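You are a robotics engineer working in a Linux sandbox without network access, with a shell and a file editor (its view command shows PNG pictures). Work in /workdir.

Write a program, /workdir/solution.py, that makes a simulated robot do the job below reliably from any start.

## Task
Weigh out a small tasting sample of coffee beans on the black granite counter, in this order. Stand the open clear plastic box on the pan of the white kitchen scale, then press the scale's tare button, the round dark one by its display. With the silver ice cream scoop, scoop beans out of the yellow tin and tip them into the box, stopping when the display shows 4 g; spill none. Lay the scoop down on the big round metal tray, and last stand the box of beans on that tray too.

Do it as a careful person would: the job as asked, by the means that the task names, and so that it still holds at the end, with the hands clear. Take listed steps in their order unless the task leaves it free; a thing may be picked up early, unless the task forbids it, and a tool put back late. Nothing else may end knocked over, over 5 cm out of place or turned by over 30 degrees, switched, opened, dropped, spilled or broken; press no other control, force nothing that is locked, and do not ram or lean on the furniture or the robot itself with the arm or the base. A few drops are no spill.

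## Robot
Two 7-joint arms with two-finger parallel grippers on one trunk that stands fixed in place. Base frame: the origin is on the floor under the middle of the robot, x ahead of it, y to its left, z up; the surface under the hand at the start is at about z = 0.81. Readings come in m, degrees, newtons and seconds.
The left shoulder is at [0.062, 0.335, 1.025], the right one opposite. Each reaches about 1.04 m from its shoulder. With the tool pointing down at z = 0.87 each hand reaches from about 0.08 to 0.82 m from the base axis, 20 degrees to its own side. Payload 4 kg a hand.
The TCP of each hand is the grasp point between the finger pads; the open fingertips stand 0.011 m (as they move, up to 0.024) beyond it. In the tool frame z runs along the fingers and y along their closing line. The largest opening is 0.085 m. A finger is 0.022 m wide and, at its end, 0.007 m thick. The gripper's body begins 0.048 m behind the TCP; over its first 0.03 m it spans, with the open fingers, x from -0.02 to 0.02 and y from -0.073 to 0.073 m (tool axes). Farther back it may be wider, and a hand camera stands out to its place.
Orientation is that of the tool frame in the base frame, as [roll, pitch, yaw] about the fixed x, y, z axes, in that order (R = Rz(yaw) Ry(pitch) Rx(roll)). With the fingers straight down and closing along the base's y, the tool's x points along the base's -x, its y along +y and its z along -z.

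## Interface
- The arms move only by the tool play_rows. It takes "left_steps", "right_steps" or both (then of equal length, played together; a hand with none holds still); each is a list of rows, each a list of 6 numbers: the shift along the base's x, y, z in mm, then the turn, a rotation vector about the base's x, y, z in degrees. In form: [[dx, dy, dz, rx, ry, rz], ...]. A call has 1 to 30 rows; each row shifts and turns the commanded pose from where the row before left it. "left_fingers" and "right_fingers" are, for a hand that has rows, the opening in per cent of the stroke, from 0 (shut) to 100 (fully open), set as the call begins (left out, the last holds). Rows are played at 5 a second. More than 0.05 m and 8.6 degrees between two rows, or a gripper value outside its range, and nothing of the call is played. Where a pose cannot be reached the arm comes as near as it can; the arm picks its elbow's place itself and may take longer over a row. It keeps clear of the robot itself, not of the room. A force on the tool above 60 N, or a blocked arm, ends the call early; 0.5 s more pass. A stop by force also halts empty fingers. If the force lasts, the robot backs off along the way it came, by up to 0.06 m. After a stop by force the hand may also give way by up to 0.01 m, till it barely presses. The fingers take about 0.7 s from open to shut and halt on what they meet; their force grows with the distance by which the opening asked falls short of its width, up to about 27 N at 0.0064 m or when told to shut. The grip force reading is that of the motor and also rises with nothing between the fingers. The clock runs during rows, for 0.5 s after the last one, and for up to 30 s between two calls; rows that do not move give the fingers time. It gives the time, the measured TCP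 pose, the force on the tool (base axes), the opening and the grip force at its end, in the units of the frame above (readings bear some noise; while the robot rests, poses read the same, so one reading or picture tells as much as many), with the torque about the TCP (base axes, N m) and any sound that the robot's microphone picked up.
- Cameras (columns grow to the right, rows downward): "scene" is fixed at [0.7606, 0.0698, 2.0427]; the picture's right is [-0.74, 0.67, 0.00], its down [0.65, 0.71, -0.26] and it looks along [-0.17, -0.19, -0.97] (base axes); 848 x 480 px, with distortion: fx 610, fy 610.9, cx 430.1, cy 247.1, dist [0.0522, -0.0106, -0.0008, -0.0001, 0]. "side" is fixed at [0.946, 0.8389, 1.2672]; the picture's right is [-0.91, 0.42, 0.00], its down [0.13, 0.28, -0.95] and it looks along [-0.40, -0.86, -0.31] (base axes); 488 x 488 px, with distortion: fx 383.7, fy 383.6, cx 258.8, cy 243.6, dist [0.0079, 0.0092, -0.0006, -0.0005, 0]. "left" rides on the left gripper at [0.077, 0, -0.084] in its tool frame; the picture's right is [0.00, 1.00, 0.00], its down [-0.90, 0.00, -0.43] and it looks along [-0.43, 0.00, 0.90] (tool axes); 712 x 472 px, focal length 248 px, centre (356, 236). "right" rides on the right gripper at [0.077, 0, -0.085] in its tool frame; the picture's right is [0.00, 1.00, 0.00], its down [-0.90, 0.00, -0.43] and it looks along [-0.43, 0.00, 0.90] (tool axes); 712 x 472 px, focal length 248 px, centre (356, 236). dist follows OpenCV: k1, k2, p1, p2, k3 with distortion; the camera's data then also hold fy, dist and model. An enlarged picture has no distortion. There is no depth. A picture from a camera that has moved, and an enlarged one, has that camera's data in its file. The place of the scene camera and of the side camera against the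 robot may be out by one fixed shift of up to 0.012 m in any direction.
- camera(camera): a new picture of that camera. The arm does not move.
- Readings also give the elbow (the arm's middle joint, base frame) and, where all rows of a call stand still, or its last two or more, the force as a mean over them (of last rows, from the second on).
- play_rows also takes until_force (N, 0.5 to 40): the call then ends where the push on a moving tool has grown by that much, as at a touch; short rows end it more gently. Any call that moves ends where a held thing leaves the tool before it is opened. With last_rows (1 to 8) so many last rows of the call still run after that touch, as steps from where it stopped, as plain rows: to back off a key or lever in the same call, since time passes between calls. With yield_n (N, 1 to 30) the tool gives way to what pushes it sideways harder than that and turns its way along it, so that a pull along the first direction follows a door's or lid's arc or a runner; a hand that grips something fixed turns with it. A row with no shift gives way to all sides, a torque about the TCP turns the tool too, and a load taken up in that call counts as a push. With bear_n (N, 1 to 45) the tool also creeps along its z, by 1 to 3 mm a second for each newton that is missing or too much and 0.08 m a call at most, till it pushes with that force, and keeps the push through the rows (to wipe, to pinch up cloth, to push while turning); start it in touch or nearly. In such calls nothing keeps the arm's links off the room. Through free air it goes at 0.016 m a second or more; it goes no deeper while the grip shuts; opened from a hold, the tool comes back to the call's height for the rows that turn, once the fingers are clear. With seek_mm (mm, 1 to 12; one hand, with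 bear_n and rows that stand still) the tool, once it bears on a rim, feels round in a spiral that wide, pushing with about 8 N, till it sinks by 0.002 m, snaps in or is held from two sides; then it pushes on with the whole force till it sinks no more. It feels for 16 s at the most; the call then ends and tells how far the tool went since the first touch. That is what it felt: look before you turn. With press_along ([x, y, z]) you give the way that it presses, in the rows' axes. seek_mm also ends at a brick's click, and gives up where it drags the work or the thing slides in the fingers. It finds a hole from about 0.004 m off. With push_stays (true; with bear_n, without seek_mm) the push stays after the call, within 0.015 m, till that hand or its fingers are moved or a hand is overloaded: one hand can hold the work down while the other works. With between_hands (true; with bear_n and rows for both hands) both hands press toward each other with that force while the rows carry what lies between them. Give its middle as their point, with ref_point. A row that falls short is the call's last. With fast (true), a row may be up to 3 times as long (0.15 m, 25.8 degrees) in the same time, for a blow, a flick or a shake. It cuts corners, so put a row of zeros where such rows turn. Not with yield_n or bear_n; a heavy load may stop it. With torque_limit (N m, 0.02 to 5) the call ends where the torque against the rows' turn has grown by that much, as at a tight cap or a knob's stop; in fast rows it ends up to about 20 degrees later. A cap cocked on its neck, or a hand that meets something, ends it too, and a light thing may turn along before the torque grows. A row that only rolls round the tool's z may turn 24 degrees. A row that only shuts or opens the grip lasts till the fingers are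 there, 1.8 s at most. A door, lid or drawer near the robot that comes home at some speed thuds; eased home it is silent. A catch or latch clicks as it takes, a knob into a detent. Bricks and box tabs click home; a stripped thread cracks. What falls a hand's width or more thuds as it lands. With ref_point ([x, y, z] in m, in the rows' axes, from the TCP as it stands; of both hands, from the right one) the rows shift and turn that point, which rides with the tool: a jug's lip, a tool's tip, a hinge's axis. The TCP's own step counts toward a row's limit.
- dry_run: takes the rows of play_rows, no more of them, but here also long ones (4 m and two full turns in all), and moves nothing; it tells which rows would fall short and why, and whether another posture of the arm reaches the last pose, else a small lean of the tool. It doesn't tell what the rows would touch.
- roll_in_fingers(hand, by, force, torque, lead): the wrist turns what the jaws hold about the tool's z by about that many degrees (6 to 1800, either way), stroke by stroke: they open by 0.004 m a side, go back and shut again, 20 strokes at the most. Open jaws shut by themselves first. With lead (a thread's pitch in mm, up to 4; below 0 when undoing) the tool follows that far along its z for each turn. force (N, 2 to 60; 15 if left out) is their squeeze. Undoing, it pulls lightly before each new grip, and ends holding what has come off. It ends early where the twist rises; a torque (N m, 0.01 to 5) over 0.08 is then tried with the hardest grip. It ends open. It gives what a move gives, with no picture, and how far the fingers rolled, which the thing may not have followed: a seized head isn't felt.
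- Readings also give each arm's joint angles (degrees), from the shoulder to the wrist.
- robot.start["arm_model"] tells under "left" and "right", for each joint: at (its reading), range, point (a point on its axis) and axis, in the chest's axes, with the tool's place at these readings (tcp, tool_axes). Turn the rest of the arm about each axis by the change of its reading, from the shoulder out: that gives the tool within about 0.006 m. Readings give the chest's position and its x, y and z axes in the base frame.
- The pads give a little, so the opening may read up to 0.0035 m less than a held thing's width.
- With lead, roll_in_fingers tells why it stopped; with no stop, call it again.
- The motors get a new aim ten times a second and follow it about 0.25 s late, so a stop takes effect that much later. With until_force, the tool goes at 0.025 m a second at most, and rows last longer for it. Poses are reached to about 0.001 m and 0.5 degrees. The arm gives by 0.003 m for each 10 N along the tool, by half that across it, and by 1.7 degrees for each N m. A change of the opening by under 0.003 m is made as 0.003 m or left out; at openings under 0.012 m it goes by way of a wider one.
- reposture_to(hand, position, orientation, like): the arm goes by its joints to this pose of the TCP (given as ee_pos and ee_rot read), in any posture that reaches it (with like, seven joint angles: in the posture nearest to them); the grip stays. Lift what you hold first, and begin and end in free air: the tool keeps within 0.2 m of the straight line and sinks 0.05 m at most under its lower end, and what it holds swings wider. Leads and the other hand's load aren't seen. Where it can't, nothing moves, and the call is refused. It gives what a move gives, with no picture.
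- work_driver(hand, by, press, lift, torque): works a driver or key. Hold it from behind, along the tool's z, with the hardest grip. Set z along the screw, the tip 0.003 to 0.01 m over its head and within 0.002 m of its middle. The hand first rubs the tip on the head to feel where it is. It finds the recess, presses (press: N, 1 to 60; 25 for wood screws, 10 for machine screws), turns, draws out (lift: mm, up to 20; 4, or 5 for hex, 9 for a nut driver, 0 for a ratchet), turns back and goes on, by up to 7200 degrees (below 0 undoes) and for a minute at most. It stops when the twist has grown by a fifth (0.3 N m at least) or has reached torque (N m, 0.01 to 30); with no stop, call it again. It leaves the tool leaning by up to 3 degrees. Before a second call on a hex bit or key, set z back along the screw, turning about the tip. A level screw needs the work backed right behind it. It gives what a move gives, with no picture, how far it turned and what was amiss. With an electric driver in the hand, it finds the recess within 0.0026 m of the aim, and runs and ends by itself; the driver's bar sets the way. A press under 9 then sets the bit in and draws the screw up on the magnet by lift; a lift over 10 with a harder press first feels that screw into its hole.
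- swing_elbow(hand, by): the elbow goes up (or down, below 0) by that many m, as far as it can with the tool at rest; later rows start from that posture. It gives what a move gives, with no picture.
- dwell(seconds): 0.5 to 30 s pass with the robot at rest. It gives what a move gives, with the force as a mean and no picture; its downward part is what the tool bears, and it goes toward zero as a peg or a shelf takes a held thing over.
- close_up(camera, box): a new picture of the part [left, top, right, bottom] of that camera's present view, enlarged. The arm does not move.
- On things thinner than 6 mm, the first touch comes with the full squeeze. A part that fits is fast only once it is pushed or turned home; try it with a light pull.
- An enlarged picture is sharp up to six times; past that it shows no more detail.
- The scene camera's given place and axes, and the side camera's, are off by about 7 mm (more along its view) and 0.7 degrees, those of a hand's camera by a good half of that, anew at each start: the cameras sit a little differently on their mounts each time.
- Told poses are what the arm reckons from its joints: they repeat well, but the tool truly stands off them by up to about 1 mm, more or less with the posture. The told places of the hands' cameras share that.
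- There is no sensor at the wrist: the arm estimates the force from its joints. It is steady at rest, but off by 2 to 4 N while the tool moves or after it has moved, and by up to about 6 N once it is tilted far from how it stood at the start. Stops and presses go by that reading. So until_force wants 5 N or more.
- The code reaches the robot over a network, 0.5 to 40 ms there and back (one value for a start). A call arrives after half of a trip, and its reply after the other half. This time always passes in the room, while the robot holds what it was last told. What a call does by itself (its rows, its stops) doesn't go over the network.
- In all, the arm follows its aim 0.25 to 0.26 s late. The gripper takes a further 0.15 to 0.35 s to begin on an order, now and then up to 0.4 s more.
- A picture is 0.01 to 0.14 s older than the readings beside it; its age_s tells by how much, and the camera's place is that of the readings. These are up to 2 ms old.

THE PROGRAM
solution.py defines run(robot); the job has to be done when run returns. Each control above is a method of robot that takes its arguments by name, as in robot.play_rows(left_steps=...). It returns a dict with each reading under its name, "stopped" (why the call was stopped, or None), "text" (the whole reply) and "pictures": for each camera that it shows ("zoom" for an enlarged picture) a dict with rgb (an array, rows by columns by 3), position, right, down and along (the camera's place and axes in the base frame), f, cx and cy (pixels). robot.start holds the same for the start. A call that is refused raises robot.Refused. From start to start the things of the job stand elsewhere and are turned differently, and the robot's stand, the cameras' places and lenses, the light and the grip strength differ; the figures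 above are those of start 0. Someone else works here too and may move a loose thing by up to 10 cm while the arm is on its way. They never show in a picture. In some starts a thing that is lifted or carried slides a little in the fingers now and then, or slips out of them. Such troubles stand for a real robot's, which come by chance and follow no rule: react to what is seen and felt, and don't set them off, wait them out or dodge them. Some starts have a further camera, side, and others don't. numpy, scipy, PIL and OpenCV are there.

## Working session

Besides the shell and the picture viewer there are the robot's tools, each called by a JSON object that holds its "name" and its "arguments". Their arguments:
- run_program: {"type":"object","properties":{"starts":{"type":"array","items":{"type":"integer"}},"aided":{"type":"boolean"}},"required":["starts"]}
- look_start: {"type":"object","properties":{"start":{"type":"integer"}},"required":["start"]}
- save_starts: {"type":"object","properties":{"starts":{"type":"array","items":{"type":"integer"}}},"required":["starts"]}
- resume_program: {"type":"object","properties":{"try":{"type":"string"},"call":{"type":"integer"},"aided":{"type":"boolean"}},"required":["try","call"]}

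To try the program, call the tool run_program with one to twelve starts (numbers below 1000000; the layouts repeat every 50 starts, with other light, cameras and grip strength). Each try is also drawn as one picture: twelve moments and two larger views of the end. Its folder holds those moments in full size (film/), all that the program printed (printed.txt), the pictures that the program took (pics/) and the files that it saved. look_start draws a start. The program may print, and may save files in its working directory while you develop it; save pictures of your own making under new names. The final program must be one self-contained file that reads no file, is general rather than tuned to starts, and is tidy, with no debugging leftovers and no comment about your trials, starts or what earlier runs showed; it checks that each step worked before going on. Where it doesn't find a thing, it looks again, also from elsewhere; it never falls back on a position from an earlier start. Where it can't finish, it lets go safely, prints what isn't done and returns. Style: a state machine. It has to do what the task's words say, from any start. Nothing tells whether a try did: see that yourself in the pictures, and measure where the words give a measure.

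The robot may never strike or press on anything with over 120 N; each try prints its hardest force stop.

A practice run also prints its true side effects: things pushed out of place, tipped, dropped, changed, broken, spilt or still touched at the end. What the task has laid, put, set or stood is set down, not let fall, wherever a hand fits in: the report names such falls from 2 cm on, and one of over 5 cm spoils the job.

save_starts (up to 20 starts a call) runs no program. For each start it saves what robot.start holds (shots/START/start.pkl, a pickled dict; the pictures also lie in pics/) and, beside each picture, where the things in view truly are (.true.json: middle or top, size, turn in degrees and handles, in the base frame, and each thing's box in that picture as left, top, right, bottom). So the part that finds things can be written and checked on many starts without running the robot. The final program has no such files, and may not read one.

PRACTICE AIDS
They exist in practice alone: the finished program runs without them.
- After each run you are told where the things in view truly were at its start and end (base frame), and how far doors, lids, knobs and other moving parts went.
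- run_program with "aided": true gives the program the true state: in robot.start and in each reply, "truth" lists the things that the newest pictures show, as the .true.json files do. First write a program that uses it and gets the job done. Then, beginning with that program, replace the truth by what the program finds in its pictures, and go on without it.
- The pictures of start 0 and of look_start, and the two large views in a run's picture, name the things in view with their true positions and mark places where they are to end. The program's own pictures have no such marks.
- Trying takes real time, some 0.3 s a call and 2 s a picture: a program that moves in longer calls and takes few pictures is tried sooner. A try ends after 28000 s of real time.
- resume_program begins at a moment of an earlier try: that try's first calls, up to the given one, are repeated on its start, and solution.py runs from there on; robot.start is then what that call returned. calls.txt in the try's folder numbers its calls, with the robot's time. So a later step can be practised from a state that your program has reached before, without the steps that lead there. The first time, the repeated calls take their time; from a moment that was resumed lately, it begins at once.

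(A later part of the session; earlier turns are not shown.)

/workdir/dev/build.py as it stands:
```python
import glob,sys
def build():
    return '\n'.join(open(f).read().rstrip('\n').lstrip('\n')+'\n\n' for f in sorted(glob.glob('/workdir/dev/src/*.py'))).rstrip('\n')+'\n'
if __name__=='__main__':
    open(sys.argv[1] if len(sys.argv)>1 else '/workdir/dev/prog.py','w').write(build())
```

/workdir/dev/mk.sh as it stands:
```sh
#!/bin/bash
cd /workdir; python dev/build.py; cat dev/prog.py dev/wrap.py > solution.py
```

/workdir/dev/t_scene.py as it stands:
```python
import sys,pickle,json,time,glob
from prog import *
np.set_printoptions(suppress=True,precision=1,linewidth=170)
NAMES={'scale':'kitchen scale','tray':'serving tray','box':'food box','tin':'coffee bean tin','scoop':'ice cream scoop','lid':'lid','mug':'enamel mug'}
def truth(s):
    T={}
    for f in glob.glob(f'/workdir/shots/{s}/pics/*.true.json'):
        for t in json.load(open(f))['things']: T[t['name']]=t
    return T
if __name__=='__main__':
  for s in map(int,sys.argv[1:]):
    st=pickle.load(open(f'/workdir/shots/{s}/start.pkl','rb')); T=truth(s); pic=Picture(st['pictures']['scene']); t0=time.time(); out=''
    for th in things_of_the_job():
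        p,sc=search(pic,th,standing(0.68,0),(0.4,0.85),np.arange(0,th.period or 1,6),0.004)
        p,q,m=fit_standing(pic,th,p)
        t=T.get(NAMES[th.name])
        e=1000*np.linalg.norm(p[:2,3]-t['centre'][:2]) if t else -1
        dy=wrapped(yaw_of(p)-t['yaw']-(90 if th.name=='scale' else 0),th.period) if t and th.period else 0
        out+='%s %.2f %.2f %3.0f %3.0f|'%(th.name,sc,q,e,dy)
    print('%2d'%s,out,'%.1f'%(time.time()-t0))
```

```bash
cd /workdir; cat dev/src/60_worker.py
```

```text
# ------------------------------------------------------------------------------- looking and moving

HOVER = 0.05


def views_of(point, distance, tilts, turn_step=45):
    """Tool poses whose camera sees the point from that distance, clear of the fingers; the cost grows with the tilt."""
    return [(tilt / 50, shift(*point) @ turn('z', side) @ turn('y', tilt) @ turn('z', roll - side) @ shift(z=distance)
             @ DOWN @ turn('y', 8) @ inv(CAMERA_PLACE))
            for tilt in tilts for side in range(0, 360 if tilt else 1, turn_step) for roll in range(0, 360, 30)]


class Worker:
    """Finds things, takes them and puts them down."""

    def __init__(self, robot):
        self.body = Body(robot)
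        self.arms = self.body.arms
        self.eyes = Eyes(self.body)
        self.things = things_of_the_job()
        self.scale, self.tray, self.box, self.tin, self.scoop, self.lid, self.mug = self.things
        self.overview = None

    def holder(self, thing):
        return next((arm for arm in self.arms if arm.holding is thing), None)

    def free_arms(self):
        return [arm for arm in self.arms if not arm.holding]

    def standing_things(self, *ignored):
        return [thing for thing in self.things if thing.pose is not None and thing not in ignored and not self.holder(thing)]

    def blocks(self, *ignored):
        """What the arms keep clear of; they may reach down into the tray."""
        return [replace(thing.block, height=TRAY_FLOOR + 0.002) if thing is self.tray else thing.block
                for thing in self.standing_things(*ignored)]

    def park(self, *arms):
        for arm in sorted(arms or self.arms, key=lambda arm: level_gap(arm.pose, arm.home)):
            if not arm.holding:
                arm.park(self.blocks())

    # Looking

    def support_under(self, pose):
        """The scale or the tray, if a thing in this pose stands on it."""
        return next((support for support in (self.scale, self.tray)
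                     if support.pose is not None and support.block.side_distance(pose[:3, 3]) < -0.02), None)

    def supports_for(self, thing, anywhere):
        """What the thing may stand on, None being the counter, beginning with what it last stood on."""
        if thing.origin is None or thing is self.tin:
            return [None]
        supports = [support for support in (self.scale, self.tray) if anywhere or support.block.side_distance(thing.place) < 0.05]
        return sorted([None, *supports], key=lambda support: support is not self.support_under(thing.pose))

    def spot(self, picture, thing, anywhere=False):
        """Looks for the thing in the picture, near its last place or anywhere; notes its pose if it is there."""
        for support in self.supports_for(thing, anywhere):
            height = {None: 0.0, self.scale: SCALE.height, self.tray: TRAY_FLOOR}[support]
            if thing is self.mug:
                pose = locate_red(picture, self.blocks(thing))
            elif support:
                pose = locate_on(picture, thing, support.block, height)
            elif anywhere or thing.pose is None:
                pose = locate(picture, thing, COUNTER_MIDDLE, COUNTER_REACH)
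            else:
                pose = locate(picture, thing, at_height(thing.pose, COUNTER), NEARBY)
            if pose is not None and self.support_under(pose) in (support, thing):
                yaw = yaw_of(pose)
                if thing.pose is not None:
                    yaw = yaw_of(thing.pose) + (wrapped(yaw - yaw_of(thing.pose), thing.period) if thing.period else 0)
                thing.pose = standing(*pose[:2, 3], yaw, COUNTER + height)
                return True
        return False

    def has_moved(self, picture, thing, tolerance=0.02):
        """Whether the picture shows the thing away from its known pose; only then the new pose is noted."""
        before = thing.pose
        self.spot(picture, thing)
        distance, angle = gap(before, thing.pose)
        if distance > tolerance or angle > 10:
            return True
        thing.pose = before
        return False

    def plan_view(self, views, arms, other=()):
        """The arm and its route to the best of the views, clear of the other arm's postures; None if there is none."""
        found = []
        for arm in arms:
            routes = [arm.way_to(pose) for _, pose in views]
            choices = arm.rank(routes, np.array([cost for cost, _ in views]), self.blocks(), other=other)
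            found += [(choice.cost, arm, routes[choice.index]) for choice in choices[:1]]
        return min(found, key=lambda option: option[0])[1:] if found else None

    def go_to_view(self, views, arms, other=()):
        """Takes a free hand to the best of the views, parking the other arm unless its postures are given."""
        plan = self.plan_view(views, arms, other)
        if plan is None:
            raise OutOfReach('no hand can get a view')
        arm, route = plan
        if not len(other):
            self.park(self.body.other(arm))
        arm.go(route, QUICK)
        return arm

    def look_from_above(self, point, distance):
        """A picture of the point's surroundings from a free hand."""
        busy = [arm.postures()[0] for arm in self.arms if arm.holding]
        arm = self.go_to_view(views_of(point, distance, (0, 25, 45), 90), self.free_arms(), busy)
        return self.eyes.picture(arm.name)

    def find(self, thing):
        """Looks for a thing where it last was, then with the fixed cameras, then all over the counter."""
        if thing.pose is not None and self.spot(self.look_from_above(thing.place, 0.32), thing):
            return
        self.park()
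        if thing.pose is not None and self.spot(self.eyes.close_up('scene', thing.place, 0.2), thing):
            return
        if any(self.spot(self.eyes.picture(camera), thing, anywhere=True) for camera in self.eyes.fixed):
            return
        for y in (0.55, 0.2, -0.2, -0.55):
            if self.spot(self.look_from_above((0.62, y, COUNTER), 0.42), thing, anywhere=True):
                return
        raise Trouble(f'the {thing.name} is nowhere to be seen')

    def approach(self, thing, plan, fingers):
        """Brings a hand over the thing, anew if that has moved.  plan() gives the arm and its tool's pose in the thing's frame."""
        looked_round = False
        for _ in range(4):
            arm, tool = plan()
            self.park(self.body.other(arm))
            arm.go(arm.way_to(raised(thing.pose @ tool, HOVER)), QUICK, fingers)
            before = thing.pose
            if self.spot(self.eyes.picture(arm.name), thing) or looked_round:
                distance, angle = gap(before, thing.pose)
                if distance < 0.02 and angle < 10:
                    return arm, tool
            else:
                self.find(thing)
                looked_round = gap(before, thing.pose)[0] < 0.01
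        raise Trouble(f'the {thing.name} cannot be seen well enough')

    def calibrate(self):
        """Finds how the cameras sit on their mounts, from several views of the scale."""
        def sighting(picture):
            guess, _ = next(search(picture, self.scale, self.scale.pose, (0.14, 0.14), np.arange(-30, 31, 3), 0.005))
            _, share, marks = fit(picture, self.scale.outlines, guess, [0.01, 0.01, 0.015, 1, 1, 2], (0.015, 0.008, 0.003, 0.002))
            return [marks] if share > 0.6 else []
        sightings = {'scene': sighting(self.eyes.close_up('scene', self.scale.place, 0.2))}
        for arm in self.arms:
            views, sightings[arm.name] = views_of(raised(self.scale.pose, SCALE.height)[:3, 3], 0.27, (0, 20, 35)), []
            for _ in range(3):
                self.go_to_view(views, [arm])
                sightings[arm.name] += sighting(self.eyes.picture(arm.name))
                views = [(cost, pose) for cost, pose in views if abs(wrapped(yaw_of(pose) - yaw_of(arm.pose))) > 70]
        if not all(sightings[arm.name] for arm in self.arms):
            raise Trouble('a hand camera did not see the scale')
        self.scale.pose = self.eyes.calibrate(sightings, self.scale.pose)

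    # Moving things

    def carry_height(self, thing, start, end):
        """The least height at which the thing clears everything between two poses."""
        way = np.linspace(start[:3, 3], end[:3, 3], 15)
        radius = thing.shape.length / 2 + 0.005
        tops = [other.place[2] + other.shape.height for other in self.standing_things(thing)
                if other.block.side_distance(way).min() < radius]
        return max(tops + [start[2, 3], end[2, 3]]) + 0.016

    def plan_put(self, arm, thing, grip, places, joints=None, sag=0.0):
        """The cost and the tool's route for bringing the held thing to the best of the places, or None."""
        start = (arm.pose if joints is None else arm.forward(joints)[0][0]) @ inv(grip)
        floor = at_height(start, COUNTER)
        heights = np.array([self.carry_height(thing, floor, place) + sag for _, place in places])
        routes = [np.array([at_least(start, height), at_height(place, height), place, raised(place, HOVER)]) @ grip
                  for height, (_, place) in zip(heights, places)]
        costs = np.array([cost for cost, _ in places]) + 5 * (heights - COUNTER)
        for choice in arm.rank(routes, costs, self.blocks(thing), joints):
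            return choice.cost, list(routes[choice.index])
        return None

    def plan_take(self, thing, grips, afterwards, places=None):
        """The hand and grip that take the thing at the least cost, counting afterwards(arm, grip, joints)."""
        options = []
        for arm in self.free_arms():
            usable = [(cost, grip) for cost, grip in grips if places is None or arm.reaches(places @ grip)]
            routes = [arm.way_to(raised(thing.pose @ grip, HOVER)) + [thing.pose @ grip] for _, grip in usable]
            choices = arm.rank(routes, np.array([cost for cost, _ in usable]), self.blocks(thing))
            options += [(choice, arm, usable[choice.index][1]) for choice in choices]
        least, best = np.inf, None
        for number, (choice, arm, grip) in enumerate(sorted(options, key=lambda option: option[0].cost)):
            if best and (choice.cost + 1 > least or number > 15):
                break
            later = afterwards(arm, grip, choice.joints)
            if later and choice.cost + later[0] < least:
                least, best = choice.cost + later[0], (arm, grip)
        if best is None:
            raise OutOfReach(f'no hand can take the {thing.name} and go on with it')
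        return best

    def take(self, thing, grips, afterwards, places=None):
        """Grips the thing where it stands; gives the arm that holds it."""
        arm, grip = self.approach(thing, lambda: self.plan_take(thing, grips, afterwards, places), thing.opening)
        if thing.origin is None:
            thing.origin = thing.pose
        aim = thing.pose @ grip
        if level_gap(arm.pose, aim) > 0.003:
            arm.go([raised(aim, HOVER - 0.01)])
        if arm.feel_toward(aim, 10) < 0.006:
            arm.set_fingers(0)
            if thing.widths[0] < arm.width < thing.widths[1]:
                arm.holding, arm.grip = thing, grip
                return arm
        self.let_go(arm, thing)
        raise Trouble(f'the fingers missed the {thing.name}')

    def let_go(self, arm, thing):
        arm.holding = None
        arm.set_fingers(thing.opening)
        arm.go([raised(arm.pose, HOVER)])

    def put(self, arm, places, sag=0.0):
        """Sets the held thing down by feel on the best of the places; by sag it may hang lower than its grip tells."""
        thing = arm.holding
        plan = self.plan_put(arm, thing, arm.grip, places, sag=sag)
        if plan is None:
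            raise OutOfReach(f'the {arm.name} hand cannot put the {thing.name} down there')
        lifted, above, aim, _ = plan[1]
        self.park(self.body.other(arm))
        arm.go([lifted])
        arm.go([above], eased=True)
        support = self.support_under(aim @ inv(arm.grip))
        if support and self.has_moved(self.eyes.picture(arm.name), support):
            raise Trouble(f'the {support.name} has moved')
        if arm.feel_toward(raised(aim, -0.005), 14 if sag else 8) > 0.022:
            arm.go([above])
            raise Trouble(f'something is in the way under the {thing.name}')
        thing.pose = aim @ inv(arm.grip)
        self.let_go(arm, thing)

    def bring(self, thing, grips, places):
        """Moves the thing to the best of the places; gives the arm that did it."""
        def putting(arm, grip, joints):
            return self.plan_put(arm, thing, grip, places, joints)
        arm = self.holder(thing) or self.take(thing, grips, putting, np.reshape([place for _, place in places], (-1, 4, 4)))
        self.put(arm, places)
        return arm

    def free_places(self, thing, yaws, cost_of, enough):
        """The cheapest places on the bare counter with room for the thing and for fingers round it."""
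        others = [other.block for other in self.standing_things(thing)]
        outline = top_edge(thing.shape, 'grey', spacing=0.02).points
        places, spots = [], [standing(x, y) for x, y in product(np.arange(0.4, 0.85, 0.035), np.arange(-0.7, 0.71, 0.035))]
        for spot in sorted(spots, key=cost_of):
            if len(places) < enough and all(level_gap(spot, place) > 0.045 for _, place in places):
                places += [(cost_of(spot), pose) for pose in (spot @ turn('z', yaw) for yaw in yaws)
                           if all(block.side_distance(apply(pose, outline)).min() > 0.015 + block.height / 2 for block in others)
                           and bare_counter(self.overview, thing.shape.at(pose))]
        return places
```

```bash
cd /workdir; cat dev/src/70_job.py
```

```text
# ----------------------------------------------------------------------------------------- the job

TRIES = 4
MOST_DIGS = 8
TILT_STEPS = (1.5, 3, 5)  # With one gram missing, with more, and with more in the first scoopful.
WATCHED_TILTS = (CARRY_PITCH, 45, 65, FULL_TILT)


class Job(Worker):
    """The state machine.  Each state does one step, checks it, and gives the next state."""

    def __init__(self, robot):
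        super().__init__(robot)
        self.undone = ['stand the box on the scale', 'tare the scale', f'weigh out {TARGET_GRAMS} g',
                       'lay the scoop on the tray', 'stand the box on the tray']
        self.tared = False
        self.picking_grip = None
        self.heading = None
        self.reader = 'scene'
        self.beans_on_scoop = False
        self.grams = 0
        self.digs = 0
        self.depth = DIG_DEPTH

    def run(self):
        state, failures = self.survey, Counter()
        while state:
            try:
                state = state()
            except Trouble as trouble:
                print(f'{state.__name__}: {trouble}')
                failures[state] += 1
                if failures[state] >= TRIES:
                    self.give_up()
                    break
                self.recover()
        print('Not done: ' + '; '.join(self.undone) if self.undone else 'Done.')

    def mark_done(self, words):
        self.undone = [step for step in self.undone if words not in step]

    def recover(self):
        """Takes the free hands away, raises the elbow of the others, and looks whether things have moved."""
        with suppress(Trouble):
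            self.park()
            for arm in self.arms:
                if arm.holding:
                    self.body.call('swing_elbow', hand=arm.name, by=0.3)
            picture = self.eyes.picture('scene')
            for thing in self.standing_things(self.mug):
                self.has_moved(picture, thing, 0.012)

    def give_up(self):
        """Empties the scoop, sets down what the hands hold, brings the tin back and takes the hands away."""
        steps = [self.empty_scoop] + [lambda arm=arm: self.set_aside(arm) for arm in self.arms] + [self.return_tin, self.park]
        for step in steps:
            try:
                step()
            except Trouble as trouble:
                print(f'give_up: {trouble}')

    def set_aside(self, arm):
        if arm.holding is self.scoop:
            self.lift_bowl(arm)
        if arm.holding:
            places = self.free_places(arm.holding, range(0, 360, 30), lambda spot: 4 * level_gap(spot, arm.pose), 120)
            self.put(arm, places, self.undo_sag(arm))

    # The display

    def display_place(self):
        return (self.scale.pose @ DISPLAY.pose @ shift(z=DISPLAY.height))[:3, 3]

    def display_views(self, postures, tried=()):
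        """Plain views of the display, past the things and these postures of the other arm, and unlike those tried."""
        display, views = self.display_place(), []
        for cost, pose in views_of(0.7 * display + 0.3 * (self.scale.pose @ PAN)[:3, 3], 0.26, (15, 35, 52), 30):
            sight = np.linspace(display, (pose @ CAMERA_PLACE)[:3, 3], 14)[1:]
            room = min([block.distance(sight).min() for block in self.blocks(self.scale)]
                       + [(norm(sight[:, None] - balls, axis=-1) - BALL_RADII).min() for balls in postures]) - 0.02
            if room > 0 and all(gap(pose @ CAMERA_PLACE, other @ CAMERA_PLACE)[0] > 0.1 for other in tried):
                views.append((cost / 2 + 30 * max(0.02 - room, 0), pose))
        return views

    def read(self, ahead=()):
        """The grams on the display, from a camera that sees it or else from a free hand brought to it.

        That hand keeps clear of the tool poses ahead, which the hand with the scoop is about to take.
        """
        def cameras():
            for camera in dict.fromkeys([self.reader, 'scene']):
                if self.eyes.view(camera).shows(apply(self.scale.pose, top_edge(DISPLAY, 'dark').points)).all():
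                    yield camera
            scooper, tried = self.holder(self.scoop), []
            postures = scooper.postures(ahead) if scooper else ()
            for _ in range(3):
                arm = self.go_to_view(self.display_views(postures, tried), self.free_arms(), postures)
                tried.append(arm.pose)
                self.spot(self.eyes.picture(arm.name), self.scale)
                yield arm.name
        for camera in cameras():
            picture = self.eyes.close_up(camera, 0.4 * self.display_place() + 0.6 * self.scale.place, 0.1)
            grams = read_display(picture, self.scale.pose)
            if grams is not None:
                self.reader = camera
                return grams
        raise Trouble('the display cannot be read')

    def weigh(self, ahead=()):
        """Notes the grams on the display.  It may flicker between two values, so the target counts only if it stays."""
        self.grams = self.read(ahead)
        for _ in range(2):
            if self.grams == TARGET_GRAMS:
                self.body.call('dwell', seconds=0.7)
                self.grams = self.read(ahead)

    # States

    def survey(self):
        self.park()
        self.overview = self.eyes.picture('scene')
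        for thing in self.things:
            self.spot(self.overview, thing, anywhere=True)
        for thing in (self.scale, self.tray, self.box, self.tin, self.scoop):
            if thing.pose is None:
                self.find(thing)
        if self.mug.pose is None:
            self.spot(self.look_from_above((self.tin.place + self.scoop.place) / 2, 0.42), self.mug)
        self.park()
        self.calibrate()
        self.park()
        self.overview = self.eyes.picture('scene')
        for thing in self.standing_things(self.scale, self.mug):
            self.spot(self.overview, thing)
        return self.box_to_scale

    def box_is_on_pan(self, tolerance=0.025):
        return not self.holder(self.box) and level_gap(self.box.pose, self.scale.pose @ PAN) < tolerance

    def box_to_scale(self):
        if not self.box_is_on_pan(0.015):
            places = [(abs(abs(yaw) - 90) / 20, self.scale.pose @ PAN @ turn('z', yaw)) for yaw in range(-180, 180, 30)]
            self.bring(self.box, box_grips(), places)
        if self.read() < (0 if self.tared else 30) or not self.box_is_on_pan():
            raise Trouble('the box does not stand on the pan')
        self.mark_done('box on the scale')
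        return self.fetch_tin if self.tared else self.tare

    def plan_press(self):
        """The hand for the tare button, and the pose in the scale's frame in which its shut fingers touch it."""
        button = BUTTON.pose @ shift(z=BUTTON.height)
        presses = [(abs(lean) / 40, button @ turn('z', yaw) @ leaning(lean) @ shift(0.008 * np.sign(lean), 0, -0.024))
                   for yaw, lean in product(range(0, 360, 20), (-20, 0, 20, 30, 40))]
        options = [(choice, arm) for arm in self.arms for choice in
                   arm.rank([arm.way_to(raised(self.scale.pose @ pose, HOVER)) + [self.scale.pose @ pose] for _, pose in presses],
                            np.array([cost for cost, _ in presses]), self.blocks(self.scale))]
        if not options:
            raise OutOfReach('no hand reaches the tare button')
        choice, arm = min(options, key=lambda option: option[0].cost)
        return arm, presses[choice.index][1]

    def tare(self):
        arm, press = self.approach(self.scale, self.plan_press, 0)
        arm.go([raised(self.scale.pose @ press, 0.008)])
        arm.play([[0, 0, -2, 0, 0, 0]] * 9, until_force=8)
        arm.go([raised(self.scale.pose @ press, HOVER)])
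        for _ in range(4):
            if self.read() == 0:
                self.tared = True
                self.mark_done('tare')
                return self.fetch_tin
            self.body.call('dwell', seconds=1.5)
        raise Trouble('the display did not go to zero')

    def scooping_from_home(self, tin_pose):
        """The cheapest scooping plan of either arm, with that arm, or None."""
        blocks = self.blocks(self.tin, self.scoop) + [TIN.at(tin_pose)]
        plans = [(plan_scooping(arm, digging_grips()[0][1], tin_pose, self.box.pose, blocks, arm.home_joints), arm)
                 for arm in self.arms if norm(tin_pose[:2, 3] - arm.shoulder[:2]) < 0.66]
        return min((pair for pair in plans if pair[0]), key=lambda pair: pair[0].cost, default=None)

    def fetch_tin(self):
        """Brings the tin nearer if the scoop cannot be worked in it where it stands."""
        if self.holder(self.tin) or not self.scooping_from_home(self.tin.pose):
            arm = min(self.arms, key=lambda arm: norm(arm.shoulder - self.tin.place))

            def cost_of(spot):
                return (8 * max(abs(norm(spot[:2, 3] - arm.shoulder[:2]) - 0.5) - 0.06, 0)
                        + 2 * level_gap(spot, self.box.pose) + 2 * level_gap(spot, self.tin.pose))
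            spots = [(cost, spot) for cost, spot in self.free_places(self.tin, [0], cost_of, 5) if self.scooping_from_home(spot)]
            self.bring(self.tin, tin_grips(), [(cost + abs(by) / 100, spot @ turn('z', yaw_of(self.tin.pose) + by))
                                               for (cost, spot), by in product(spots, (-40, 0, 40))])
        return self.take_scoop

    def take_scoop(self):
        """Takes the scoop from behind, the bowl pointing away from the wrist."""
        def scooping(arm, grip, joints):
            lifted = raised(arm.forward(joints)[0][0], CARRY_HEIGHT)
            return next((plan_scooping(arm, grip, self.tin.pose, self.box.pose, self.blocks(self.scoop), choice.joints)
                         for choice in arm.rank([[lifted]], 0, [], joints)), None)
        arm = self.holder(self.scoop)
        if arm is None:
            try:
                arm = self.take(self.scoop, digging_grips(), scooping)
            except OutOfReach:
                return self.turn_scoop
            self.picking_grip = arm.grip
        return self.dig

    def turn_scoop(self):
        """Lays the scoop so that it can be taken from behind."""
        found = self.scooping_from_home(self.tin.pose)
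        if not found:
            return self.fetch_tin
        arm, grip = found[1], digging_grips()[0][1]

        def cost_of(spot):
            return 6 * max(abs(norm(spot[:2, 3] - arm.shoulder[:2]) - 0.6) - 0.1, 0) + 3 * level_gap(spot, self.scoop.pose)
        places = self.free_places(self.scoop, range(0, 360, 20), cost_of, 120)
        choices = arm.rank([arm.way_to(pose @ grip, arm.home_joints) for _, pose in places], np.array([cost for cost, _ in places]),
                           self.blocks(self.scoop), arm.home_joints)
        self.bring(self.scoop, scoop_grips(), [(2 * choice.cost, places[choice.index][1]) for choice in choices[:15]])
        return self.take_scoop

    def check_grip(self, arm):
        """Looks, in the tin's mouth, where the tin stands and how the scoop sits in the fingers."""
        picture = self.eyes.close_up(arm.name, (arm.pose @ inv(arm.grip) @ BOWL)[:3, 3], 0.062)
        grip = measure_grip(picture, arm.pose, arm.grip)
        if grip is not None:
            arm.grip = grip
        self.spot(picture, self.tin)

    def grip_is_sound(self, arm):
        along, _, down = (arm.grip - self.picking_grip)[:3, 3]
        return abs(along) < 0.015 and down < 0.0065 and gap(arm.grip, self.picking_grip)[1] < 14

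    def tin_frame(self):
        return standing(*self.tin.place[:2], self.heading)

    def lift_bowl(self, arm):
        """Raises the bowl, if it is lower, to the height at which it is carried."""
        bowl = arm.pose @ inv(arm.grip) @ BOWL
        if bowl[2, 3] < COUNTER + CARRY_HEIGHT - 0.005:
            arm.go([raised(arm.pose, COUNTER + CARRY_HEIGHT - bowl[2, 3])], eased=self.beans_on_scoop)

    def enter_tin(self, arm, frame):
        """Brings the bowl into the tin's mouth, heading as the frame does."""
        self.heading = yaw_of(frame)
        self.park()
        arm.go([bowl_at(self.tin_frame(), CARRY_HEIGHT) @ arm.grip], eased=self.beans_on_scoop)
        before = self.tin.pose
        if not self.spot(self.eyes.picture(arm.name), self.tin):
            self.find(self.tin)
            self.park()
        if level_gap(before, self.tin.pose) > 0.012:
            raise Trouble('the tin has moved')
        if arm.feel_toward(bowl_at(self.tin_frame(), MOUTH_HEIGHT) @ arm.grip, 8) > 0.01:
            raise Trouble('the scoop met something on its way into the tin')
        self.check_grip(arm)
        if self.tin.origin is None:
            self.tin.origin = self.tin.pose

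    def dig(self):
        arm = self.holder(self.scoop)
        if arm is None:
            return self.take_scoop
        if self.digs >= MOST_DIGS:
            raise Trouble('the scoop does not bring up enough beans')
        self.lift_bowl(arm)
        scooping = plan_scooping(arm, arm.grip, self.tin.pose, self.box.pose, self.blocks())
        if scooping is None:
            return self.regrip
        self.enter_tin(arm, scooping.tin_frame)
        if not self.grip_is_sound(arm):
            return self.regrip
        self.digs += 1
        self.beans_on_scoop = True
        arm.go([pose @ arm.grip for pose in plunge(self.tin_frame())])
        arm.go([pose @ arm.grip for pose in dig_stroke(self.tin_frame(), self.depth)], SLOW)
        self.check_grip(arm)
        arm.go([pose @ arm.grip for pose in settling(self.tin_frame())])
        arm.play([[0, 0, 20, 0, 0, 0], [0, 0, -20, 0, 0, 0]] * 2)
        self.check_grip(arm)
        return self.pour if self.grip_is_sound(arm) else self.regrip

    def choose_pour(self, arm):
        """The cheapest pour that the free hand can watch, or else the cheapest of all, or None."""
        def watched(pour):
            postures = arm.postures([pose @ arm.grip for pose in [pour.above(), *map(pour.tipped, WATCHED_TILTS)]])[2:]
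            return self.plan_view(self.display_views(postures), self.free_arms(), postures)
        pours = plan_pours(arm, arm.grip, self.box.pose, self.blocks(), [(0, self.tin_frame(), arm.joints)])
        return next(chain(filter(watched, pours), pours), None)

    def pour(self):
        arm = self.holder(self.scoop)
        if arm is None:
            return self.take_scoop
        self.lift_bowl(arm)
        pour = self.box_is_on_pan() and self.choose_pour(arm)
        if not pour:
            return self.regrip
        above, before = pour.above() @ arm.grip, self.grams
        arm.go([above], eased=True)
        picture = self.eyes.picture(arm.name)
        if self.has_moved(picture, self.scale) | self.has_moved(picture, self.box, 0.025):
            raise Trouble('the scale or the box has moved')
        arm.go([pour.tipped(CARRY_PITCH) @ arm.grip], eased=True)
        self.trickle(arm, pour)
        self.grams = self.read([above])
        self.park()
        arm.go([above], eased=True)
        if self.grams >= TARGET_GRAMS:
            return self.empty_scoop
        if self.grams - before < 1:
            self.depth = max(self.depth - 0.002, 0.014)
        return self.dig

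    def trickle(self, arm, pour):
        """Tips the bowl a little further at a time and jogs it, until it is empty or the target is reached; rights it again."""
        def tipped(to):
            return raised(pour.tipped(to), lift) @ arm.grip
        along = self.box.pose[:3, 0]
        jog = np.r_[35 * along * np.sign(along @ pour.box_frame[:3, 0]), 0, 0, 0]
        tilt, lift = CARRY_PITCH, 0.0
        while True:
            self.weigh([tipped(further) for further in WATCHED_TILTS if further > tilt])
            if not 0 <= self.grams <= TARGET_GRAMS and lift < 0.012:
                lift += 0.007  # The scoop may be touching the box.
                arm.play([*arm.rows_to([tipped(tilt)], SLOW), *[REST] * 5])
            elif 0 <= self.grams < TARGET_GRAMS and tilt < FULL_TILT:
                tilt += TILT_STEPS[min(TARGET_GRAMS - self.grams, 3 if self.digs == 1 else 2) - 1]
                rows = [*arm.rows_to([tipped(tilt)], STEADY), jog, -jog] + [REST] * (2 if self.grams else 0)
                arm.check_hold(arm.play(rows, fast=True))
            else:
                break
        rolls = rolling(pour.box_frame, POUR_HEIGHT + lift, pour.roll_side * roll_for(tilt), 0, step=6)
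        arm.go([pose @ arm.grip for pose in rolls])

    def empty_scoop(self):
        """Tips what is left back into the tin, to either side, as beans also lie on the bowl's edges."""
        arm = self.holder(self.scoop)
        if arm and self.beans_on_scoop:
            self.lift_bowl(arm)
            digs = plan_digs(arm, arm.grip, self.tin.pose, self.blocks())
            self.enter_tin(arm, digs[0][1] if digs else self.tin_frame())
            if max(self.tip_out(arm, side) for side in (1, -1)) < FULL_TILT:
                raise OutOfReach('the wrist cannot tip the scoop out')
            self.beans_on_scoop = False
            self.check_grip(arm)
        if arm:
            self.lift_bowl(arm)
        return self.check_weight

    def check_weight(self):
        self.weigh()
        if self.grams < TARGET_GRAMS:
            return self.dig
        if self.grams == TARGET_GRAMS:
            self.mark_done('weigh')
        return self.lay_scoop

    def tip_out(self, arm, side):
        """Rolls the bowl over in the tin's mouth as far as the wrist allows, shakes it and comes back; gives the roll."""
        options = list(product(range(-90, 91, 15), (35, 48, 62), (115, 100, 85, 65, 45)))
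        routes = np.array([overturning(self.tin_frame(), by, pitch, side * roll) for by, pitch, roll in options]) @ arm.grip
        for choice in arm.rank(routes[:, 1:], np.array([(115 - roll) / 20 for _, _, roll in options]), self.blocks()):
            route = list(routes[choice.index])
            arm.go(route[1:], QUICK)
            arm.play([[0, 0, 30, 0, 0, 0], [0, 0, -30, 0, 0, 0]] * 2, fast=True)
            arm.go(route[-2::-1], QUICK)
            return options[choice.index][2]
        return 0

    def undo_sag(self, arm):
        """To lay the scoop down, reckons with the grip in which it was picked up; gives how far it has sunk since."""
        if arm.holding is not self.scoop or self.picking_grip is None:
            return 0.0
        ends = apply(self.picking_grip @ inv(arm.grip), [[-0.08, 0, 0], [0.072, 0, 0]])
        arm.grip = self.picking_grip
        return max(-ends[:, 2].min(), 0.001)

    def regrip(self):
        """Lays the scoop down to take it afresh."""
        arm = self.holder(self.scoop)
        self.empty_scoop()
        self.set_aside(arm)
        return self.box_to_scale

    def tray_places(self, thing, offsets):
        """Poses at these offsets (x, y) from the tray's middle, turned every way, where the thing has room on its floor."""
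        outline = top_edge(thing.shape, 'grey', spacing=0.02).points
        poses = [standing(*self.tray.place[:2], yaw, COUNTER + TRAY_FLOOR) @ shift(*offset)
                 for yaw, offset in product(range(0, 360, 20), offsets)]
        return [pose for pose in poses if norm((apply(pose, outline) - self.tray.place)[:, :2], axis=1).max() < TRAY_FLOOR_RADIUS
                and all(block.side_distance(apply(pose, outline)).min() > 0.02 for block in self.blocks(thing, self.tray))]

    def on_tray(self, thing):
        return not self.holder(thing) and level_gap(thing.pose, self.tray.pose) < TRAY_FLOOR_RADIUS - 0.04

    def look_at_tray(self, thing):
        picture = self.eyes.picture('scene')
        self.has_moved(picture, self.tray)
        self.has_moved(picture, thing, 0.03)

    def lay_scoop(self):
        """Lays the scoop to one side of the tray, by way of the counter and the other hand if the tray is far."""
        self.park()
        self.has_moved(self.eyes.picture('scene'), self.tray, 0.005)
        places = [(6 * (0.09 - abs((inv(pose) @ self.tray.pose)[1, 3])), pose) for pose in
                  self.tray_places(self.scoop, list(product((0, -0.03, -0.055), (-0.09, -0.06, -0.03, 0.03, 0.06, 0.09))))]
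        arm = self.holder(self.scoop)
        if arm:
            sag = self.undo_sag(arm)
            try:
                self.put(arm, places, sag)
            except OutOfReach:
                partner = self.body.other(arm)
                self.put(arm, self.free_places(self.scoop, range(0, 360, 30), lambda spot: 8 * max(
                    norm(spot[:2, 3] - partner.shoulder[:2]) - 0.65, 0) + level_gap(spot, self.tray.pose), 150), sag)
        self.picking_grip = None
        if not self.on_tray(self.scoop):
            self.bring(self.scoop, scoop_grips(), places)
        self.park()
        self.look_at_tray(self.scoop)
        if not self.on_tray(self.scoop):
            raise Trouble('the scoop does not lie on the tray')
        self.mark_done('scoop on the tray')
        return self.return_tin

    def return_tin(self):
        if self.tin.origin is not None and (self.holder(self.tin) or level_gap(self.tin.pose, self.tin.origin) > 0.03):
            self.bring(self.tin, tin_grips(), [(abs(by) / 10, self.tin.origin @ turn('z', by)) for by in (-10, 0, 10)])
        return self.box_to_tray

    def box_to_tray(self):
        if not self.on_tray(self.box):
            offsets = [offset for offset in product((-0.06, -0.03, 0, 0.03, 0.06), (-0.07, -0.035, 0, 0.035, 0.07)) if norm(offset) < 0.08]
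            self.bring(self.box, box_grips(), [(8 * level_gap(pose, self.tray.pose), pose) for pose in self.tray_places(self.box, offsets)])
        return self.finish

    def finish(self):
        self.park()
        self.look_at_tray(self.box)
        if not self.on_tray(self.box):
            raise Trouble('the box does not stand on the tray')
        self.mark_done('box on the tray')
        return None


def run(robot):
    Job(robot).run()
```

```bash
cd /workdir; dev/mk.sh; (OMP_NUM_THREADS=1 timeout 560 python dev/fake.py $(seq 0 2 29) > /tmp/fe.txt 2>&1 &) ; OMP_NUM_THREADS=1 timeout 560 python dev/fake.py $(seq 1 2 29) > /tmp/fo.txt 2>&1; sleep 5; cat /tmp/fe.txt /tmp/fo.txt | cut -c1-220
```

```text
0 t 301 cpu 15 pics 73 rep 2 head -105 r:box(0.65 -0.10) [occl x] l:tin(0.58 0.11) l:scoop(0.47 0.39) [occl pour] l:scoop(0.77 -0.42) l:tin(0.79 0.08) r:box(0.88 -0.42) !Done.
2 t 254 cpu 9 pics 70 rep 1 head -75 l:box(0.60 0.11) [occl x] [occl pour] l:scoop(0.75 -0.42) r:box(0.82 -0.37) !Done.
4 t 256 cpu 11 pics 71 rep 2 head 30 r:box(0.60 0.20) [occl x] l:scoop(0.58 0.56) [occl pour] l:scoop(0.81 -0.21) r:box(0.78 -0.29) !Done.
6 t 269 cpu 12 pics 70 rep 2 head -135 r:box(0.60 -0.07) [occl x] l:scoop(0.68 0.21) l:scoop(0.54 -0.45) r:scoop(0.72 -0.56) r:box(0.80 -0.52) !Done.
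8 t 287 cpu 12 pics 72 rep 1 head 60 r:box(0.60 -0.15) [occl x] l:scoop(0.51 0.21) [occl pour] l:scoop(0.54 -0.52) r:scoop(0.69 -0.51) r:box(0.78 -0.53) !Done.
10 t 291 cpu 10 pics 72 rep 0 head 60 l:box(0.60 0.07) [occl x] [occl pour] l:scoop(0.58 0.42) l:scoop(0.89 -0.21) r:box(0.82 -0.32) !Done.
12 t 279 cpu 11 pics 72 rep 2 head -45 r:box(0.60 -0.04) [occl x] l:tin(0.58 0.14) [occl pour] l:scoop(0.70 -0.46) l:tin(0.79 0.21) r:box(0.79 -0.45) !Done.
14 t 276 cpu 11 pics 70 rep 0 head -105 r:box(0.60 0.00) [occl x] l:scoop(0.58 0.56) l:scoop(0.54 -0.42) r:scoop(0.71 -0.52) r:box(0.81 -0.53) !Done.
16 t 284 cpu 12 pics 72 rep 3 head -135 r:box(0.65 -0.14) [occl x] l:scoop(0.65 0.46) [occl pour] l:scoop(0.58 -0.38) r:scoop(0.76 -0.56) r:box(0.87 -0.47) !Done.
18 t 256 cpu 10 pics 69 rep 1 head 30 l:box(0.60 0.21) [occl x] l:scoop(0.47 0.60) [occl pour] l:scoop(0.74 -0.22) r:box(0.74 -0.31) !Done.
20 t 293 cpu 13 pics 71 rep 3 head 30 r:box(0.60 -0.12) l:tin(0.65 0.11) [occl pour] l:scoop(0.65 -0.35) r:scoop(0.76 -0.53) l:tin(0.73 0.05) r:box(0.82 -0.60) !Done.
22 t 371 cpu 15 pics 79 rep 1 head 45 r:box(0.60 -0.14) r:tin(0.61 -0.31) l:scoop(0.51 0.21) [occl pour] r:scoop(0.79 -0.24) [occl pour] r:scoop(0.70 -0.50) r:tin(0.76 -0.06) r:box(0.78 -0.55) !Done.
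24 t 251 cpu 9 pics 70 rep 2 head -45 r:box(0.60 0.15) [occl x] [occl pour] l:scoop(0.75 -0.38) r:box(0.89 -0.36) !Done.
26 t 284 cpu 11 pics 71 rep 3 head 30 l:box(0.60 0.18) [occl x] l:tin(0.61 0.39) l:scoop(0.51 0.63) [occl pour] l:scoop(0.71 -0.28) l:tin(0.77 0.47) r:box(0.79 -0.24) !Done.
1 t 289 cpu 11 pics 69 rep 2 head 30 r:box(0.65 0.14) [occl x] l:tin(0.61 0.39) l:scoop(0.51 0.56) l:scoop(0.74 -0.22) l:tin(0.81 0.20) r:box(0.81 -0.18) !Done.
3 t 281 cpu 10 pics 69 rep 1 head -90 r:box(0.68 -0.00) l:scoop(0.65 0.25) [occl pour] l:scoop(0.78 -0.38) r:box(0.88 -0.29) !Done.
5 t 248 cpu 9 pics 70 rep 1 head -45 r:box(0.60 0.11) [occl x] [occl pour] l:scoop(0.76 -0.27) r:box(0.83 -0.20) !Done.
7 t 291 cpu 12 pics 69 rep 2 head -60 l:box(0.70 0.10) [occl x] l:tin(0.61 0.42) l:scoop(0.51 0.21) l:scoop(0.78 -0.36) l:tin(0.90 0.31) r:box(0.88 -0.27) !Done.
9 t 246 cpu 9 pics 70 rep 1 head -45 l:box(0.60 0.13) [occl x] [occl pour] l:scoop(0.67 -0.22) r:box(0.77 -0.24) !Done.
11 t 279 cpu 11 pics 72 rep 0 head -90 r:box(0.71 -0.00) [occl x] l:tin(0.61 0.18) [occl pour] l:scoop(0.81 -0.36) l:tin(0.87 0.15) r:box(0.93 -0.30) !Done.
13 t 327 cpu 11 pics 69 rep 0 head 150 r:box(0.65 0.09) [occl pour] !empty_scoop: the wrist cannot tip the scoop out !give_up: the wrist cannot tip the scoop out l:scoop(0.61 0.39) !Not done: weigh out 4 g; lay the scoop
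15 t 288 cpu 13 pics 74 rep 0 head 45 r:box(0.56 -0.00) [occl x] l:scoop(0.54 0.42) [occl pour] l:scoop(0.54 -0.52) r:scoop(0.72 -0.53) r:box(0.80 -0.48) !Done.
17 t 245 cpu 9 pics 68 rep 3 head -120 r:box(0.60 -0.04) [occl x] [occl pour] l:scoop(0.70 -0.49) r:box(0.79 -0.46) !Done.
19 t 269 cpu 11 pics 68 rep 2 head 90 l:box(0.74 -0.10) [occl x] r:tin(0.61 -0.24) r:scoop(0.50 0.41) r:tin(0.72 -0.28) l:box(0.58 0.46) !Done.
21 t 292 cpu 11 pics 72 rep 2 head -90 r:box(0.74 -0.00) [occl x] l:tin(0.61 0.21) [occl pour] l:scoop(0.80 -0.39) l:tin(0.88 0.24) r:box(0.94 -0.37) !Done.
23 t 266 cpu 10 pics 71 rep 2 head 75 l:box(0.60 0.18) [occl x] l:scoop(0.75 0.28) [occl pour] l:scoop(0.76 -0.13) r:box(0.81 -0.26) !Done.
25 t 314 cpu 12 pics 75 rep 0 head -105 r:box(0.79 -0.05) [occl x] l:scoop(0.47 0.32) l:scoop(0.54 -0.17) r:scoop(0.83 -0.40) r:box(0.95 -0.31) !Done.
27 t 245 cpu 9 pics 68 rep 1 head -105 r:box(0.72 -0.00) [occl x] [occl pour] l:scoop(0.76 -0.35) r:box(0.84 -0.27) !Done.
29 t 289 cpu 13 pics 69 rep 1 head 15 r:box(0.60 -0.20) [occl x] r:tin(0.54 -0.03) l:scoop(0.40 -0.21) r:scoop(0.77 -0.54) r:tin(0.75 -0.03) r:box(0.80 -0.69) !Done.
```

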